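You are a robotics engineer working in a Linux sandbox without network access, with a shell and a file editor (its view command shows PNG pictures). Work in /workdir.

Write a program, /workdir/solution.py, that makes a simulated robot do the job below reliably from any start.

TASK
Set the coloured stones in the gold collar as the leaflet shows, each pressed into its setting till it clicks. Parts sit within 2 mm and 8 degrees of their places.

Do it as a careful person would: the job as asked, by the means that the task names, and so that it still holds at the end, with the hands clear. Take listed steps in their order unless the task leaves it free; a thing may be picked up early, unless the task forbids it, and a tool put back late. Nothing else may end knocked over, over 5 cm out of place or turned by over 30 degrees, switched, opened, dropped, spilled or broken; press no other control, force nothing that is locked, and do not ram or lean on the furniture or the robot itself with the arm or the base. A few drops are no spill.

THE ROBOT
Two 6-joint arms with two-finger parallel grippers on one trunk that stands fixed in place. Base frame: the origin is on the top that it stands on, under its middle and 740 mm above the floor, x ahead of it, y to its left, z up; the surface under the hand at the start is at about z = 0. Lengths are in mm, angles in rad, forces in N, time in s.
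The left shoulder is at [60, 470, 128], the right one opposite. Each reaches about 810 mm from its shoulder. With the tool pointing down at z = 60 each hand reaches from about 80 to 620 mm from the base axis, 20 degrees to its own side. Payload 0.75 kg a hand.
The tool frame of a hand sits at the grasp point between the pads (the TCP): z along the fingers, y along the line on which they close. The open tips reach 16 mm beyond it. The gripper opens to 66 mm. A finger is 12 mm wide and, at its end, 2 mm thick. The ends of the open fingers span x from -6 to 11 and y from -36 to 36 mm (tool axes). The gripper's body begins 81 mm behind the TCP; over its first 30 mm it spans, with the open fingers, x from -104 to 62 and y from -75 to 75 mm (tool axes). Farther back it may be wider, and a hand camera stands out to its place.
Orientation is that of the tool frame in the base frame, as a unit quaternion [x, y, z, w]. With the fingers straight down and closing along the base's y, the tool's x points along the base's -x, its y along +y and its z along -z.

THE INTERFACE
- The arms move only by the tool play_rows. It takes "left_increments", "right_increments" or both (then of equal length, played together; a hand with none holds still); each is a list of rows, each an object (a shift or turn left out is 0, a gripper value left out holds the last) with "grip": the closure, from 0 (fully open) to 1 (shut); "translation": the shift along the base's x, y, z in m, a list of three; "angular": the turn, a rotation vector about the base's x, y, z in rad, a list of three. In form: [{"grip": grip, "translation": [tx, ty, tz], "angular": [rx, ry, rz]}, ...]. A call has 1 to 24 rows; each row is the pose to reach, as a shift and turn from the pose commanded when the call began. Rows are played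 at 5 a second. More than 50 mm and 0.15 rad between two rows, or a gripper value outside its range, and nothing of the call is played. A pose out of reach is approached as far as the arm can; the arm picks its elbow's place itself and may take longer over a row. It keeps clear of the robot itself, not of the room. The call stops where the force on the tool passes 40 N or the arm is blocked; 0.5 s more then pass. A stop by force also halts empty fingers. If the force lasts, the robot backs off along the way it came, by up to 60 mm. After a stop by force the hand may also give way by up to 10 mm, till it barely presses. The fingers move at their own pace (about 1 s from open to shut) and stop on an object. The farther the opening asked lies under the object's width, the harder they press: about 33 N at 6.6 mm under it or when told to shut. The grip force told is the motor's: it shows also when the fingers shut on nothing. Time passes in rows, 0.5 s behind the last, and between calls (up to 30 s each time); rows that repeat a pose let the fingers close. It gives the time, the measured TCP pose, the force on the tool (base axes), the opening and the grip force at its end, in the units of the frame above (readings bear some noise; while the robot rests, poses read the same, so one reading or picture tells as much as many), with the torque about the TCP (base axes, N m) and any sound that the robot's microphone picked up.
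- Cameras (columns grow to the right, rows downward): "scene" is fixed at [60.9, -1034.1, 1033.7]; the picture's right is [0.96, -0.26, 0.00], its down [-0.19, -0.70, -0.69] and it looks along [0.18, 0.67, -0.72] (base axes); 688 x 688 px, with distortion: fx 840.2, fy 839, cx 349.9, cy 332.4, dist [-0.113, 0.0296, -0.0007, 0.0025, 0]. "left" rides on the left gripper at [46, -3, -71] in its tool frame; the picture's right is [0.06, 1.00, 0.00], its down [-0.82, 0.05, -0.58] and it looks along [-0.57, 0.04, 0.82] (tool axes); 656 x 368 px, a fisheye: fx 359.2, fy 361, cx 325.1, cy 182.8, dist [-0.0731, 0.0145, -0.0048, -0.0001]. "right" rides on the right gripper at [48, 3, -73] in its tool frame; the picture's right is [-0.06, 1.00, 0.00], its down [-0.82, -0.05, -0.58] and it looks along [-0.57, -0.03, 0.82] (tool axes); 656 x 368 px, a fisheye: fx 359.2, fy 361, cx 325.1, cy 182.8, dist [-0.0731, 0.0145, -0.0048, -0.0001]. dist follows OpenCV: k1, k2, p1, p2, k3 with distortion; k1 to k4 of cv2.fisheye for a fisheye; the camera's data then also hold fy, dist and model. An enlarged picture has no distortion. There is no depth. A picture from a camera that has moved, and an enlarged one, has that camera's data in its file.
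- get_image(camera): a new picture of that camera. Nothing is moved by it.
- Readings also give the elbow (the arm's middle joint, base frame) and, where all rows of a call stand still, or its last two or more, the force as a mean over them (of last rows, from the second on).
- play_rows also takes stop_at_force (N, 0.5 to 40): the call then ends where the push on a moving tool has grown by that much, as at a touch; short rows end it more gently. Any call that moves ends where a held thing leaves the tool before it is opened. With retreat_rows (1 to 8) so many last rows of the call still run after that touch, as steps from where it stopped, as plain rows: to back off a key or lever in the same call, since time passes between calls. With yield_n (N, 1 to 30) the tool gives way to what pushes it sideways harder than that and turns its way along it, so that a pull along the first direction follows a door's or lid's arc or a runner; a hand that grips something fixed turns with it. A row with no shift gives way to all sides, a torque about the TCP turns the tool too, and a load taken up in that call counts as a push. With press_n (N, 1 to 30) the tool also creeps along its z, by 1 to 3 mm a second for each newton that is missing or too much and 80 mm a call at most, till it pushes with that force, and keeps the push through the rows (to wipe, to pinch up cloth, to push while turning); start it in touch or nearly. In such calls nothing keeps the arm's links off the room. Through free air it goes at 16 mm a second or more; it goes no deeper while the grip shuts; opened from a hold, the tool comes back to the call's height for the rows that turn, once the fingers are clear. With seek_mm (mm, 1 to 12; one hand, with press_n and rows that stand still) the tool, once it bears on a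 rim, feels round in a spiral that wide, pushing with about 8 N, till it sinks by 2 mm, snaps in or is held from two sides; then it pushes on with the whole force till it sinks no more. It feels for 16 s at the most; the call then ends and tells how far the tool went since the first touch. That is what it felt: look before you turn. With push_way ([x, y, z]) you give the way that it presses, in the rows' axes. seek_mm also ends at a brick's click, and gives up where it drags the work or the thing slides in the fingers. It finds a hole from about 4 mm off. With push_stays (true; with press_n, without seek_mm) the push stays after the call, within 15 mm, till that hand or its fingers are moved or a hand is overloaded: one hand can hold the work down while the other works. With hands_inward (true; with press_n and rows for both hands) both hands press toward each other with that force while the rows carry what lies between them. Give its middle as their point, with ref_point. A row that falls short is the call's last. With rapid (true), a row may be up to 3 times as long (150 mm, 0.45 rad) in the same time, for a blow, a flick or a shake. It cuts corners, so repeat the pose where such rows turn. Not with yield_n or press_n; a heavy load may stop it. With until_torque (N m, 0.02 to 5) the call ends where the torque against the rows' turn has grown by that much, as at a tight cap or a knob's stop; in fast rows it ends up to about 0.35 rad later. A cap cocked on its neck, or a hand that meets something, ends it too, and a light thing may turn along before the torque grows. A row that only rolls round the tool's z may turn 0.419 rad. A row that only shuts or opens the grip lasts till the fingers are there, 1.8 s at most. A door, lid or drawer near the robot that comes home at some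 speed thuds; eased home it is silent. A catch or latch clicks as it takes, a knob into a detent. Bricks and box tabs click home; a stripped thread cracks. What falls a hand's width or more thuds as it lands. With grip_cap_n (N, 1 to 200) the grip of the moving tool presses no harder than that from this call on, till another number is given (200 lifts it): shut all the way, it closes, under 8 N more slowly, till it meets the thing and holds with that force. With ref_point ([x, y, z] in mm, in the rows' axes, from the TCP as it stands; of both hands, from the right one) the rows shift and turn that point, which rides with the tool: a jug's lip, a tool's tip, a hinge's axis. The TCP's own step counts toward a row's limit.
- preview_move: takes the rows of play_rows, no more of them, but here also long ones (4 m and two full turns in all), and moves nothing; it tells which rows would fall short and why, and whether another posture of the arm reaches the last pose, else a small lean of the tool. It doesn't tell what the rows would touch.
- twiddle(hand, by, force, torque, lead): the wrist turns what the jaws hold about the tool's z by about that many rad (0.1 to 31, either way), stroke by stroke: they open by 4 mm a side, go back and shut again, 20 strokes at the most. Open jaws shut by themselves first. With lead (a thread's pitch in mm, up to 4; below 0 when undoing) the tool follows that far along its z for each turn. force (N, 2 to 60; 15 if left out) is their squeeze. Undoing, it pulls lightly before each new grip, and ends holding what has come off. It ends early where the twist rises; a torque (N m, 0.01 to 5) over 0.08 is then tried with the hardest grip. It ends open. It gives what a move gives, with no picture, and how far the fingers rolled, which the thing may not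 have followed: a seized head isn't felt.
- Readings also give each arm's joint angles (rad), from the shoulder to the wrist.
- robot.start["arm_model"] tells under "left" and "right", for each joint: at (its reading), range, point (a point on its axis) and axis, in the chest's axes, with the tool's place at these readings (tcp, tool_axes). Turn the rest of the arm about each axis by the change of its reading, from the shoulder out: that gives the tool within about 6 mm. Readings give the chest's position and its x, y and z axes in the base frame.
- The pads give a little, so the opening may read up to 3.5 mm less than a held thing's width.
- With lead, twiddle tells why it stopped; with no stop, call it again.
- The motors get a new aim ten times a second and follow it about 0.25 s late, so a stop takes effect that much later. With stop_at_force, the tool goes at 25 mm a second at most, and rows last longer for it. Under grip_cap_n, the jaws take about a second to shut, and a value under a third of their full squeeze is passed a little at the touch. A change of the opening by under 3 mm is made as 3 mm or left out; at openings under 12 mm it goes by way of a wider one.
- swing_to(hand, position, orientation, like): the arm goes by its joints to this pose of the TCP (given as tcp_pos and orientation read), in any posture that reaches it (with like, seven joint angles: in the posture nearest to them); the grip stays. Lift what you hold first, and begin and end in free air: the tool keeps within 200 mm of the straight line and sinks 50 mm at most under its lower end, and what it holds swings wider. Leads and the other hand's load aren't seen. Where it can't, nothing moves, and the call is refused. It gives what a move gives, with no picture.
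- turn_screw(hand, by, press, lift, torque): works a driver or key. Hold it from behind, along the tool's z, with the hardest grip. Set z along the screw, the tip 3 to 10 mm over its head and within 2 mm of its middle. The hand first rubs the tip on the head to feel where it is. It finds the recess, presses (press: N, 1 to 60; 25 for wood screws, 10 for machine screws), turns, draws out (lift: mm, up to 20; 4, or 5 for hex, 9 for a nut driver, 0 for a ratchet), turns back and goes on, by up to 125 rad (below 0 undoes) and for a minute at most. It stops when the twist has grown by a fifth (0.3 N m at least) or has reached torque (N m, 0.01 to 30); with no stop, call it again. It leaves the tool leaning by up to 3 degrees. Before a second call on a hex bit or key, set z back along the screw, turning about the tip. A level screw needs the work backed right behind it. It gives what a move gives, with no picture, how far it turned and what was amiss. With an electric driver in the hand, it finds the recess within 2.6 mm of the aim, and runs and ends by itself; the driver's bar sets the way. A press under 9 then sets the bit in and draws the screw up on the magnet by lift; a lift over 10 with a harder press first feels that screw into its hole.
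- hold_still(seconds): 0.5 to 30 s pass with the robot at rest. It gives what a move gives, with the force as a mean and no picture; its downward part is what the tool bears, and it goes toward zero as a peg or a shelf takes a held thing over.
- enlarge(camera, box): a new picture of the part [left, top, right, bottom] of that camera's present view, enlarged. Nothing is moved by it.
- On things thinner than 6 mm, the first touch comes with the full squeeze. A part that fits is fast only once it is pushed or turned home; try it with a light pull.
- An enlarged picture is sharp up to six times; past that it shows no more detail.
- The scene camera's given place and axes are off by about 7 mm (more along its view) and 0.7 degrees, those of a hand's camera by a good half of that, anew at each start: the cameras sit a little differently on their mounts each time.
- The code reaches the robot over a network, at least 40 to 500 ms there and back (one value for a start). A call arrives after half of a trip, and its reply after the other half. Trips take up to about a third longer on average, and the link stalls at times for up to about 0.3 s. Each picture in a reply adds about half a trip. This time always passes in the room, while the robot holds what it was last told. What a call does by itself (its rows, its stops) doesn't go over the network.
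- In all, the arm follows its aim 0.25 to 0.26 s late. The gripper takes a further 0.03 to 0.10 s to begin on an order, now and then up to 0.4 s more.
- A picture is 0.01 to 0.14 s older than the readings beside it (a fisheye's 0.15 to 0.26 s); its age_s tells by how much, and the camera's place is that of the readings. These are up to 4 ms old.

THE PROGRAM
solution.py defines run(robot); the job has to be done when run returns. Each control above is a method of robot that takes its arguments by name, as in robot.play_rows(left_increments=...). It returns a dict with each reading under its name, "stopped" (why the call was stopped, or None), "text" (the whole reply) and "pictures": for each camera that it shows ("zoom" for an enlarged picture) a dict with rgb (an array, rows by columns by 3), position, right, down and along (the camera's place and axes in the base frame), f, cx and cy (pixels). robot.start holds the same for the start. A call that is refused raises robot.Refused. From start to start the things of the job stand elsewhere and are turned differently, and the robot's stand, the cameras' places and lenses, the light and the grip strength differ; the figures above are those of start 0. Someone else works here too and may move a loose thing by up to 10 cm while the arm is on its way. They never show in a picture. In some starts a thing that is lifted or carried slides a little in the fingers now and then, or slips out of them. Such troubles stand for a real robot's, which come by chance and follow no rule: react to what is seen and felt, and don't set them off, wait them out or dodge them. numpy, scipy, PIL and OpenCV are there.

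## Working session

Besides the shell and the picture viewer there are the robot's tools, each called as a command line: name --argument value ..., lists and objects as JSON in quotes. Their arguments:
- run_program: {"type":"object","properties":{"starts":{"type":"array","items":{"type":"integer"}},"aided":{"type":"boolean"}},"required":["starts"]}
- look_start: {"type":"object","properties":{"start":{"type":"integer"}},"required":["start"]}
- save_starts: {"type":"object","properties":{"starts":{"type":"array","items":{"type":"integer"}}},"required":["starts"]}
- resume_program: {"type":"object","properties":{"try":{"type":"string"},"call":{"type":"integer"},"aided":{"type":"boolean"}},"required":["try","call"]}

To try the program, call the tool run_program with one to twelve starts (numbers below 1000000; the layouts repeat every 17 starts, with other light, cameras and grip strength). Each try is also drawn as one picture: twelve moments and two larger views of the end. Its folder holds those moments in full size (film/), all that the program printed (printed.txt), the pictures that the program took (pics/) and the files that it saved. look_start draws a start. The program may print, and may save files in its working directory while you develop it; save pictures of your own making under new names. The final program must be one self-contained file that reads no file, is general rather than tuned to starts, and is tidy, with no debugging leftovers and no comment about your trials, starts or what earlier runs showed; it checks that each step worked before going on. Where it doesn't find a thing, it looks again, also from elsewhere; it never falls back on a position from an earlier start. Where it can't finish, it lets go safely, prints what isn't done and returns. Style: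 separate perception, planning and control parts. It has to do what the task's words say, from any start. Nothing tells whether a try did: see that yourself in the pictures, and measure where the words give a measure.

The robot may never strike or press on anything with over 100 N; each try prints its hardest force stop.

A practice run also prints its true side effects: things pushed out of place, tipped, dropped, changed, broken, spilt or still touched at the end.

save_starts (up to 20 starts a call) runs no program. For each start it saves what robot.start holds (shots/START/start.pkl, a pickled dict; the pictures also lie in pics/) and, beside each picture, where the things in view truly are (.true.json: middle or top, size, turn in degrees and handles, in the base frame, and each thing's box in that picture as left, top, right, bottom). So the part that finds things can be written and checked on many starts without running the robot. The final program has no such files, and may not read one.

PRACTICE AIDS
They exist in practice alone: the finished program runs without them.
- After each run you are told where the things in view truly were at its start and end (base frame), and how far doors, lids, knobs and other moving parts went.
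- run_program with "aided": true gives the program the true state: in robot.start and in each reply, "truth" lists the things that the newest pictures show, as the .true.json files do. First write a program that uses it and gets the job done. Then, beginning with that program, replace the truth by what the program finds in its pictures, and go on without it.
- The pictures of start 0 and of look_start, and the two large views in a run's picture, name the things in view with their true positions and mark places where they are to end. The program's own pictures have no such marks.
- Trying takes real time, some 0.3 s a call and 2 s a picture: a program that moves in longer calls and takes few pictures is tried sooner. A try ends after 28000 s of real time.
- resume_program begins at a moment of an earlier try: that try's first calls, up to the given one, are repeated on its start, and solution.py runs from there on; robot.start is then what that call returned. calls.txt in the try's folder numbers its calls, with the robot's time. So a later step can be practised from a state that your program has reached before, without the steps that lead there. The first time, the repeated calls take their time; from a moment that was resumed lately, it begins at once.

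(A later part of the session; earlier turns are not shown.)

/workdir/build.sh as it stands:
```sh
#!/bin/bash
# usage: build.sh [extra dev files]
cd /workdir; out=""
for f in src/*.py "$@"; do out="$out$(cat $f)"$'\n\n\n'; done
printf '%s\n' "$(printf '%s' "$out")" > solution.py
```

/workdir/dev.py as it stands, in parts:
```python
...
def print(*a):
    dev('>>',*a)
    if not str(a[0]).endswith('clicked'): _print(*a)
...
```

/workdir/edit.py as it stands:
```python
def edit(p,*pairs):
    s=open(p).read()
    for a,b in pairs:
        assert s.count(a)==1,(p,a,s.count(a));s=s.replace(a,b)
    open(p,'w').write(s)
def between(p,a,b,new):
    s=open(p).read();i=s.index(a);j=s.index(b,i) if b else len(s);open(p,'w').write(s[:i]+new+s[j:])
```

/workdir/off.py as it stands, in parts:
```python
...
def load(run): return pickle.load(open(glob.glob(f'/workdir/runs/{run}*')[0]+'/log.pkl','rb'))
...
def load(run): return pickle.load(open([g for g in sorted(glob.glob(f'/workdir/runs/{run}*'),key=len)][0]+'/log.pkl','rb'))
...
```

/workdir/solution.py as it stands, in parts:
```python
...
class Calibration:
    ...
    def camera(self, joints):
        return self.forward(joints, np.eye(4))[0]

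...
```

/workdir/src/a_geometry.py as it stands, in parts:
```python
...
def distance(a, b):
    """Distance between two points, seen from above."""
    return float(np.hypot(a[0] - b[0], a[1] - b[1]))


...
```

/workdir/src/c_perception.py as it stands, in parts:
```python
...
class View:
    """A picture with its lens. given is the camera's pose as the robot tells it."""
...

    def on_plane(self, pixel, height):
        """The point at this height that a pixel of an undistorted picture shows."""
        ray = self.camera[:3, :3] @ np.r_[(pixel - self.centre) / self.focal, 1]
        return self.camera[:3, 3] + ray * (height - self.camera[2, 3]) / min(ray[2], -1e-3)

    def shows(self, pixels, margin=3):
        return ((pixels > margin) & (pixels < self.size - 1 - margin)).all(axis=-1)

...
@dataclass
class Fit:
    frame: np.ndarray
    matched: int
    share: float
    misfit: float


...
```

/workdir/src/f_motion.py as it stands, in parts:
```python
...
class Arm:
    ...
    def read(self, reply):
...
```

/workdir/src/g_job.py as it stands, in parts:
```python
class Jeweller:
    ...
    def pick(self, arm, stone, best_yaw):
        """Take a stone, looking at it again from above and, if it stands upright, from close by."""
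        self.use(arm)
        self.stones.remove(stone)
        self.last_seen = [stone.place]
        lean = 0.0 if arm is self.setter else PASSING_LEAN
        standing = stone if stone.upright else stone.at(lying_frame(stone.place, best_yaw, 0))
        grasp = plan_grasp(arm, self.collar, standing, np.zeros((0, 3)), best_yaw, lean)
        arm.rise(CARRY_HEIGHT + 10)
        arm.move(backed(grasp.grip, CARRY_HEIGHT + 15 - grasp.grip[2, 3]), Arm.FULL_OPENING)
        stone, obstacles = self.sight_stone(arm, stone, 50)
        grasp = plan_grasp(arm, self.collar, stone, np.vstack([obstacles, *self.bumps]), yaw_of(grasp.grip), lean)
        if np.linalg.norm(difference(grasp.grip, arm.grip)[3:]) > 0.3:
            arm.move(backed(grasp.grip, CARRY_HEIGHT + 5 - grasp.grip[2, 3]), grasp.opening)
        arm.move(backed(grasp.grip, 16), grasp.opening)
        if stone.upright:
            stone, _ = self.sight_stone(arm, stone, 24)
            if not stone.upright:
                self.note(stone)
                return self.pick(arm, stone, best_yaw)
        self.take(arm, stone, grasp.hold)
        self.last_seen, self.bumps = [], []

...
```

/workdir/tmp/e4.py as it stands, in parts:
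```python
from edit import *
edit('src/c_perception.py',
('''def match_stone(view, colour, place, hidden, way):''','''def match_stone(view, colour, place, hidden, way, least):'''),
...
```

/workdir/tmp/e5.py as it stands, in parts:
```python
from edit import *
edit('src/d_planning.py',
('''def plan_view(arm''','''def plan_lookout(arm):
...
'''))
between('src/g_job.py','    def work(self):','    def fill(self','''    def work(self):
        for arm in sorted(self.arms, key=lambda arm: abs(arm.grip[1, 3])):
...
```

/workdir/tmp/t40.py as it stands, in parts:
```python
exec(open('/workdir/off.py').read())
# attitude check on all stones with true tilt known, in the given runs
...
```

```bash
cd /workdir; cat > tmp/t44.py <<'EOF'
exec(open('/workdir/off.py').read())
for run in sorted(glob.glob('runs/02[23]*')+glob.glob('runs/028_start10')+glob.glob('runs/029*')+glob.glob('runs/030*')):
    try: L,M=load(run[5:])
    except Exception: continue
    out=[]
    for sgn in(1,-1):
        T=[(i,t['centre'][:2],t['yaw']) for i,l in enumerate(L) for t in l.get('truth') or [] if t['name']=='stone tray' and np.sign(t['centre'][1]+100)==sgn]
        if T: out.append((T[0][0],T[-1][0],np.subtract(T[-1][1],T[0][1]),T[-1][2]-T[0][2]))
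    print(run,out)
EOF
python tmp/t44.py; grep -A14 'left sight_stone' runs/030_start1/dev.txt | cut -c1-150 | head -30
```

```text
runs/022_start0 [(17, 122, array([0., 0.]), 0.0), (3, 119, array([0., 0.]), 0.0)]
runs/022_start16 [(19, 109, array([0., 0.]), 0.0), (3, 100, array([0., 0.]), 0.0)]
runs/022_start2 [(16, 118, array([0., 0.]), 0.0), (6, 116, array([0., 0.]), 0.0)]
runs/022_start3 [(15, 114, array([0., 0.]), 0.0), (3, 112, array([0., 0.]), 0.0)]
runs/023_start103 [(15, 116, array([0., 0.]), 0.0), (3, 109, array([0., 0.]), 0.0)]
runs/023_start214 [(16, 110, array([0., 0.]), 0.0), (6, 101, array([0., 0.]), 0.0)]
runs/023_start325 [(15, 19, array([0., 0.]), 0.0), (5, 19, array([0., 0.]), 0.0)]
runs/023_start436 [(13, 124, array([0., 0.]), 0.0), (5, 119, array([0., 0.]), 0.0)]
runs/023_start547 [(15, 130, array([0., 0.]), 0.0), (3, 128, array([0., 0.]), 0.0)]
runs/023_start658 [(2, 161, array([0., 0.]), 0.0), (3, 148, array([0., 0.]), 0.0)]
runs/023_start769 [(19, 127, array([0., 0.]), 0.0), (7, 119, array([0., 0.]), 0.0)]
runs/023_start880 [(19, 109, array([0., 0.]), 0.0), (3, 100, array([0., 0.]), 0.0)]
runs/028_start10 [(15, 109, array([0., 0.]), 0.0), (5, 100, array([0., 0.]), 0.0)]
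runs/029_start10 [(23, 117, array([0., 0.]), 0.0), (5, 108, array([0., 0.]), 0.0)]
runs/029_start12 [(2, 122, array([0., 0.]), 0.0), (5, 116, array([0., 0.]), 0.0)]
runs/029_start325 [(15, 132, array([0., 0.]), 0.0), (5, 123, array([0., 0.]), 0.0)]
runs/029_start547 [(15, 146, array([0., 0.]), 0.0), (5, 144, array([0., 0.]), 0.0)]
runs/030_start1 [(13, 19, array([0., 0.]), 0.0), (0, 26, array([0., 0.]), 0.0)]
runs/030_start12 [(3, 20, array([0., 0.]), 0.0), (0, 25, array([0., 0.]), 0.0)]
 [18] call 87 left sight_stone ('green square stone', [377.0, 129.0, 10.0], 89.0, 0)
  rec green [374. 142.  10.] ('square', array([374.3, 142.7,   8.8]), 0, 'tilt', 0, np.float64(0.23))
  move off [-1.36  0.7  -3.83  1.16  0.76  0.18] pick
 [19] call 90 left sight_stone ('green square stone', [377.0, 129.0, 10.0], 89.0, 0)
  rec green [375. 141.  10.] ('square', array([375. , 141.7,   9.4]), 0, 'tilt', 0, np.float64(0.26))
  move off [-3.65  1.56 -3.96  1.1   0.77 -0.01] approach
  lined [-0.57 -0.36  0.  ] call 94
  lowered 4.1 [-83.71 137.97 -14.31] 4.4 take
  picked green square stone [1.39 0.   2.96] 14.5 call 96
  move off [-1.67  1.61 -3.66  0.56  0.55  0.26] rise
  move off [-0.62  4.22 -0.8   0.85  0.27  0.03] put_down
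  lowered 7.1 [-48.73  27.9   -3.31] 6.3 put_down
  move off [ 4.14 -0.11  0.91 -0.27 -1.55  0.3 ] park
 [20] call 109 right sight_stone ('green square stone', [202.0, 35.0, 24.0], 89.0, 0)
  rec green [202.  47.  24.] ('square', array([201.6,  47.9,  23. ]), -1, 'tilt', 0, np.float64(0.07))
 [21] call 112 right sight_stone ('green square stone', [202.0, 35.0, 24.0], 89.0, 0)
  rec green [202.  47.  24.] ('square', array([201.6,  47.9,  23.7]), -1, 'tilt', 0, np.float64(0.15))
  lined [-0.22  0.04  0.  ] call 113
```

```bash
cd /workdir; cat > tmp/t45.py <<'EOF'
exec(open('/workdir/off.py').read())
for run in sorted(glob.glob('runs/02[023789]*')):
    try: L,M=load(run[5:])
    except Exception: continue
    # drift of tray stones between the first and the last sighting while still on the tray
    first={};out=[]
    tr=[(i,tuple(t['centre'][:2]),t['yaw']) for i,l in enumerate(L) for t in l.get('truth') or [] if t['name']=='stone tray' and t['centre'][1]>-100]
    for i,l in enumerate(L):
        for t in l.get('truth') or []:
            if t['name'].endswith('oval stone') and t['centre'][2]==10 and t['centre'][1]>-50:
                k=[k for k in first if k[0]==t['name'] and distance(k[1],t['centre'])<20]
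                if k: first[k[0]]=round(distance(k[0][1],t['centre']))
                else: first[(t['name'],tuple(t['centre']))]=0
    if max(first.values(),default=0)>1: print(run,list(first.values()),sorted(set(x[1:] for x in tr)))
EOF
python tmp/t45.py
```

```text
runs/027_start325 [7, 7, 7, 5] [((301.0, 191.0), -60.0), ((301.0, 192.0), -60.0), ((301.0, 193.0), -60.0), ((301.0, 199.0), -61.0), ((301.0, 200.0), -61.0), ((302.0, 198.0), -61.0), ((302.0, 199.0), -61.0), ((304.0, 197.0), -59.0)]
runs/027_start547 [3, 1, 3, 13] [((245.0, 142.0), -88.0), ((246.0, 145.0), -89.0)]
runs/027_start658 [1, 1, 2, 2] [((173.0, 68.0), -74.0), ((173.0, 70.0), -75.0)]
runs/028_start325 [0, 5, 8, 0, 0, 13] [((303.0, 197.0), -59.0), ((304.0, 193.0), -58.0), ((304.0, 194.0), -58.0), ((304.0, 195.0), -59.0), ((304.0, 196.0), -59.0), ((304.0, 197.0), -59.0), ((305.0, 189.0), -56.0), ((305.0, 190.0), -57.0), ((305.0, 192.0), -58.0), ((306.0, 189.0), -56.0)]
runs/028_start547 [0, 9, 11, 0] [((245.0, 142.0), -88.0), ((245.0, 143.0), -88.0), ((246.0, 144.0), -88.0), ((247.0, 145.0), -88.0), ((247.0, 146.0), -88.0), ((248.0, 147.0), -88.0), ((249.0, 148.0), -88.0), ((250.0, 148.0), -88.0), ((250.0, 149.0), -88.0), ((251.0, 151.0), -89.0)]
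runs/028_start658 [0, 0, 2, 0] [((173.0, 70.0), -75.0)]
runs/029_start547 [0, 1, 0, 4] [((245.0, 142.0), -88.0)]
```

```bash
cd /workdir; ./build.sh; cp -r src bak/src_10; python - <<'EOF'
import ast,re
s=open('solution.py').read();t=ast.parse(s)
names=[n.name for n in ast.walk(t) if isinstance(n,(ast.FunctionDef,ast.ClassDef))]+[x.id for n in t.body if isinstance(n,ast.Assign) for y in n.targets for x in ast.walk(y) if isinstance(x,ast.Name)]
print('unused:',[n for n in set(names) if len(re.findall(r'\b'+n+r'\b',s))<2]);print(len(s.split('\n')),max(map(len,s.split('\n'))))
EOF
sed -n '/^# --- Stones ---/,/^# Control/p' solution.py | sed -n '1,22p;135,330p'
```

```text
unused: ['run', 'on_plane']
1569 117
# --- Stones ---

HUES = {"red": (0, 16), "yellow": (54, 19), "green": (112, 32), "teal": (178, 20), "blue": (226, 22)}
TINTS = {"red": (1, -0.8, -0.2), "yellow": (0.5, 0.5, -1), "green": (-0.8, 1, -0.2),
         "teal": (-1, 0.5, 0.5), "blue": (-0.7, -0.3, 1), "white": (0.1, 0.1, 0.8)}

# The outline of a held stone makes it seem this much farther from the camera, and higher, than it is.
HELD_BIAS = np.array([0.4, 0.0, 0.35])

# Ways in which a stone may lie: its tilt, give or take how much, and the handicap on its misfit.
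STANDING = (0.0, 0.004, 0.0)
LEANING = (0.45, 0.2, 0.08)
OVERTURNED = ((np.pi / 2, 0.06, 0.03), (2.55, 0.1, 0.08), (np.pi, 0.004, 0.065))


def hue_saturation_value(rgb):
    return np.moveaxis(cv2.cvtColor(smooth(rgb) / 255, cv2.COLOR_RGB2HSV), -1, 0)


def has_hue(hue, colour):
    middle, spread = HUES[colour]
    return np.abs(wrap(hue - middle, 360)) < spread
    """The colour inside a stone's outline, told from the part that glare has washed out least."""
    outline = silhouette(view, inverse(view.camera) @ frame, shape)[1]
    middle = outline.mean(axis=0)
    pixels = np.vstack([middle + scale * (outline - middle) for scale in (0.3, 0.5, 0.65, 0.8, 0.88)])
    pixels = pixels[view.shows(pixels) & (sample(hidden, pixels) == 0)].round().astype(int)
    if not len(pixels):
        return None
    hue, saturation, _ = hue_saturation_value(view.rgb)[:, pixels[:, 1], pixels[:, 0]]
    if np.percentile(saturation, 80) < 0.22:
        return "white"
    deepest = hue[saturation >= max(np.percentile(saturation, 60), 0.45)]
    votes = {colour: has_hue(deepest, colour).sum() for colour in HUES}
    return next((colour for colour, count in votes.items() if count > 0.2 * len(pixels)), None)


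def match_stone(view, colour, place, hidden, way, least):
    """The stone of this colour that shows at place, lying this way, or None."""
    tilt, give, handicap = way
    tint, ray = tint_image(view, colour), place - view.camera[:3, 3]
    doubt = 0.04 * np.linalg.norm(ray)
    spread = [doubt, doubt, doubt, give, give, 0.4]
    fits = []
    for above, search in ((0, 2.5), (-2, 1.2), (0.5, 1.2), (3, 1.2)):
        middle = place + ray * above / ray[2] - [0, 0, above]
        fits += [(fit_stone(view, tint, shape, lying_frame(middle, yaw, tilt), spread, search, hidden), shape)
                 for name, shape, _, _ in LEAFLET if name == colour
                 for yaw in np.arange(0, 6 if 0 < tilt < np.pi else shape.symmetry + 0.01, 0.53)]
        fit, shape = max(fits, key=lambda pair: pair[0].matched - pair[0].misfit)
        if fit.share > 0.9:
            break
    if fit.share < least or fit.matched < 48 * least or colour_within(view, fit.frame, shape, hidden) != colour:
        return None
    return Stone(colour, shape, fit.frame, fit.misfit + handicap)


def recognise(view, colour, place, hidden, ways, least=0.65):
    """The stone of this colour at place, lying in one of these ways; None if under least of its outline fits."""
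    stones = [stone for way in ways if (stone := match_stone(view, colour, place, hidden, way, least))]
    stone = min(stones, key=lambda stone: stone.misfit, default=None)
    if stone is None or (stone.upright and spotted(view, stone.frame, stone.shape, hidden)):
        return None
    return stone


def obstacles_around(view, stone, hidden):
    """Points near a stone where something stands out from the floor."""
    own = hidden.copy()
    cover_stones(own, view, [(stone.frame, stone.shape)])
    top, points = view.from_above(stone.place, 30, stone.place[2], 1.0)
    pixels = view.pixels(points)
    usable = view.shows(pixels) & (sample(own, pixels) == 0)
    floor = np.median(top[usable], axis=0)
    stands_out = ((top > 1.5 * floor + 12) | (top < 0.55 * floor - 30)).any(axis=2) & usable
    return points[cv2.morphologyEx(stands_out.astype(np.uint8), cv2.MORPH_OPEN, np.ones((2, 2))) > 0]


# ---------------------------------------------------------------------------
# Planning
# ---------------------------------------------------------------------------

GRIP_HEIGHT = 5.0
CARRY_HEIGHT = COLLAR_TOP + STONE_HEIGHT + 9
PASSING_LEAN = 0.2
LEANS = (-0.6, 0.75)
HAND_CORNERS = np.array([[-113.0, -75.0], [80.0, 75.0]])
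HAND_HEIGHT = 97.0
MAST_RADIUS = 45.0
NUDGES = ((0, 0), (0, 0), (0, 0), (0.7, 0), (-0.7, 0), (0, 0.7), (0, -0.7))


@dataclass
class Grasp:
    grip: np.ndarray
    hold: np.ndarray
    opening: float


def crowding(collar, grip):
    """How far the hand's body would reach toward the robot's mast or the leaflet behind the board."""
    body = grip @ pose([0, 0, -HAND_HEIGHT])
    mast = transform(inverse(body), [0, 0, body[2, 3]])[:2]
    gap = np.linalg.norm(mast - np.clip(mast, *HAND_CORNERS))
    corners = [[x, y, 0] for x in HAND_CORNERS[:, 0] for y in HAND_CORNERS[:, 1]]
    behind = (transform(inverse(collar) @ body, corners) @ [1, 0, -0.2]).max() - BOARD_CORNERS[1, 0]
    return max(MAST_RADIUS + 25 - gap, 0) + max(behind - 50, 0)


def cheapest(arm, collar, options):
    """Of (cost, grip frame) options the reachable frame with the least cost and crowding, or None."""
    ranked = sorted(options, key=lambda option: option[0] + crowding(collar, option[1]))
    return next((grip for _, grip in ranked if arm.reaches(grip)), None)


def plan_parking(arm):
    return down_pose([arm.shoulder[0] + 240, arm.shoulder[1], 190], 0.0)


def plan_lookout(arm):
    """A grip frame from which the hand's camera looks across the middle of the bench."""
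    return down_pose([arm.shoulder[0] + 220, 0.55 * arm.shoulder[1], 230], -np.sign(arm.shoulder[1]) * np.pi / 2)


def plan_view(arm, collar, target, height, yaw):
    """A grip frame this far above target from which the camera sees it, best along yaw."""
    options = []
    for turn in np.radians(np.arange(-180, 180, 15)):
        for slant in np.radians([16, 24, 32, 40, 47, 53]):
            place = target[:2] + (40 - (height + 89) * np.tan(slant)) * heading(yaw + turn)
            if distance(place, arm.shoulder) < arm.REACH:
                cost = 30 * abs(turn) + 150 * abs(slant - 0.55)
                options.append((cost, down_pose([*place, target[2] + height], yaw + turn)))
    return cheapest(arm, collar, options)


def plain_grips(stone, best_yaw, lean):
    """Grip frames all round a stone, with their costs: those along its own axes are best."""
    any_yaw = stone.upright and not stone.shape.symmetry
    first = best_yaw if any_yaw else np.arctan2(stone.frame[1, 0], stone.frame[0, 0])
    depth = pose([0, 0, STONE_HEIGHT / 2 - GRIP_HEIGHT])
    return [(0 if any_yaw or step % 6 == 0 else 60, down_pose(stone.place, first + step * np.pi / 12, lean) @ depth)
            for step in range(24)]


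def righting_grips(stone):
    """Leaning grip frames, with their costs, on a fallen stone: leaning the other way turns its dome upward."""
    across = np.cross(stone.frame[:3, 0], [0, 0, 1])
    to_dome = np.arctan2(*np.copysign(1, across @ stone.frame[:3, 2]) * across[1::-1])
    options = []
    for yaw, most in zip((to_dome, to_dome + np.pi), LEANS):
        for lean, cost in ((most, -150), (most / 2, -100)):
            place = [*(stone.place[:2] + 3 * lean * heading(yaw)), stone.bottom + GRIP_HEIGHT + 5 * abs(lean)]
            options.append((cost, down_pose(place, yaw, lean)))
    return options


def plan_grasp(arm, collar, stone, obstacles, best_yaw, lean):
    """A grasp that is clear of obstacles; by the stone's narrow sides where the arm can."""
    def room(grip):
        local = transform(inverse(level_pose(stone.place, yaw_of(grip))), obstacles)
        return np.abs(local[np.abs(local[:, 0]) < 8, 1]).min(initial=40) - stone.width(grip) / 2

    def drawbacks(grip):
        wide = max(stone.width(grip) - 2 * stone.shape.half_width, 0)
        tight = 6 * max(11 - room(grip), 0) + 20 * max(4 - room(grip), 0)
        return tight + 6 * wide + 4 * abs(wrap(yaw_of(grip) - best_yaw))

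    options = plain_grips(stone, best_yaw, lean)
    if not stone.upright and floor_height(collar, stone.place) == BOARD_TOP:
        options += righting_grips(stone)
    grip = cheapest(arm, collar, [(cost + drawbacks(grip), grip) for cost, grip in options])
    if grip is None:
        raise Setback(f"the {stone} is out of the {arm.side} arm's reach")
    hold = inverse(grip) @ stone.frame_like(grip @ pose(axes=DOWN))
    return Grasp(grip, hold, stone.width(grip) + np.clip(2 * (room(grip) - 4), 6, 11))


def plan_rest(arm, collar, taken):
    """A frame for the held stone, as upright as the hand can lean, on a board's corner that both arms reach."""
    side, held = -np.sign(collar[1, 3]), arm.load.frame
    lean = np.clip(np.arctan2(-held[0, 2], -held[2, 2]), *LEANS)
    options = []
    for rank, (x, y) in enumerate(((-112, 102), (-124, 76), (-86, 110))):
        spot = transform(collar, [x, side * y, BOARD_TOP - COLLAR_TOP])
        gap = min([distance(place, spot) for place in taken], default=100)
        for turn in np.radians(np.arange(-180, 180, 20)):
            grip = down_pose((0, 0, 0), yaw_of(arm.grip) + turn, lean)
            lying = arm.load.at(grip @ held)
            grip = pose(spot - [*lying.place[:2], lying.bottom]) @ grip
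            stretch = distance(backed(grip, 180)[:3, 3], arm.shoulder) - (arm.REACH - 50)
            options.append((20 * rank + 10 * max(32 - gap, 0) + 4 * abs(turn) + max(stretch, 0), grip))
    grip = cheapest(arm, collar, options)
    if grip is None:
        raise Setback(f"the {arm.side} arm reaches no free place on the board")
    return grip @ held


def search_places(collar):
    """Where to look for stones: beside the board, then all over the bench."""
    beside = [(-60, -260), (-60, 260)]
    elsewhere = [(x, y) for y in (-240, 240, -70, 70, -390, 390) for x in (-140, 50)]
    return [transform(collar, [x, y, TRAY_FLOOR - COLLAR_TOP]) for x, y in beside + elsewhere]


# ---------------------------------------------------------------------------
# Control
```

```bash
cd /workdir; cat > tmp/e6.py <<'EOF'
from edit import *
between('src/c_perception.py','    def on_plane(self','    def shows(self','')
edit('src/g_job.py',('''                return self.pick(arm, stone, best_yaw)
''','''                self.pick(arm, stone, best_yaw)
                return
'''))
edit('src/d_planning.py',('''class Grasp:
''','''class Grasp:
    """Where the grip frame goes, the stone's frame in it, and how wide the fingers open."""
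'''))
edit('src/c_perception.py',('''class Fit:
''','''class Fit:
    """A fitted frame, with the number and share of edge points that match and their misfit (0 to 1)."""
'''))
EOF
PYTHONPATH=. python tmp/e6.py; cat >> off.py <<'EOF'
def _on_plane(self,pixel,height):
    ray=self.camera[:3,:3]@np.r_[(pixel-self.centre)/self.focal,1];return self.camera[:3,3]+ray*(height-self.camera[2,3])/min(ray[2],-1e-3)
View.on_plane=_on_plane
EOF
./build.sh; python -c "import solution"; grep -n 'truth\|open(\|pickle\|dev(' solution.py; cp solution.py bak/solution_A.py; md5sum solution.py
```

```text
362b4b11e3b09c21376077ee485e7f8a  solution.py
```

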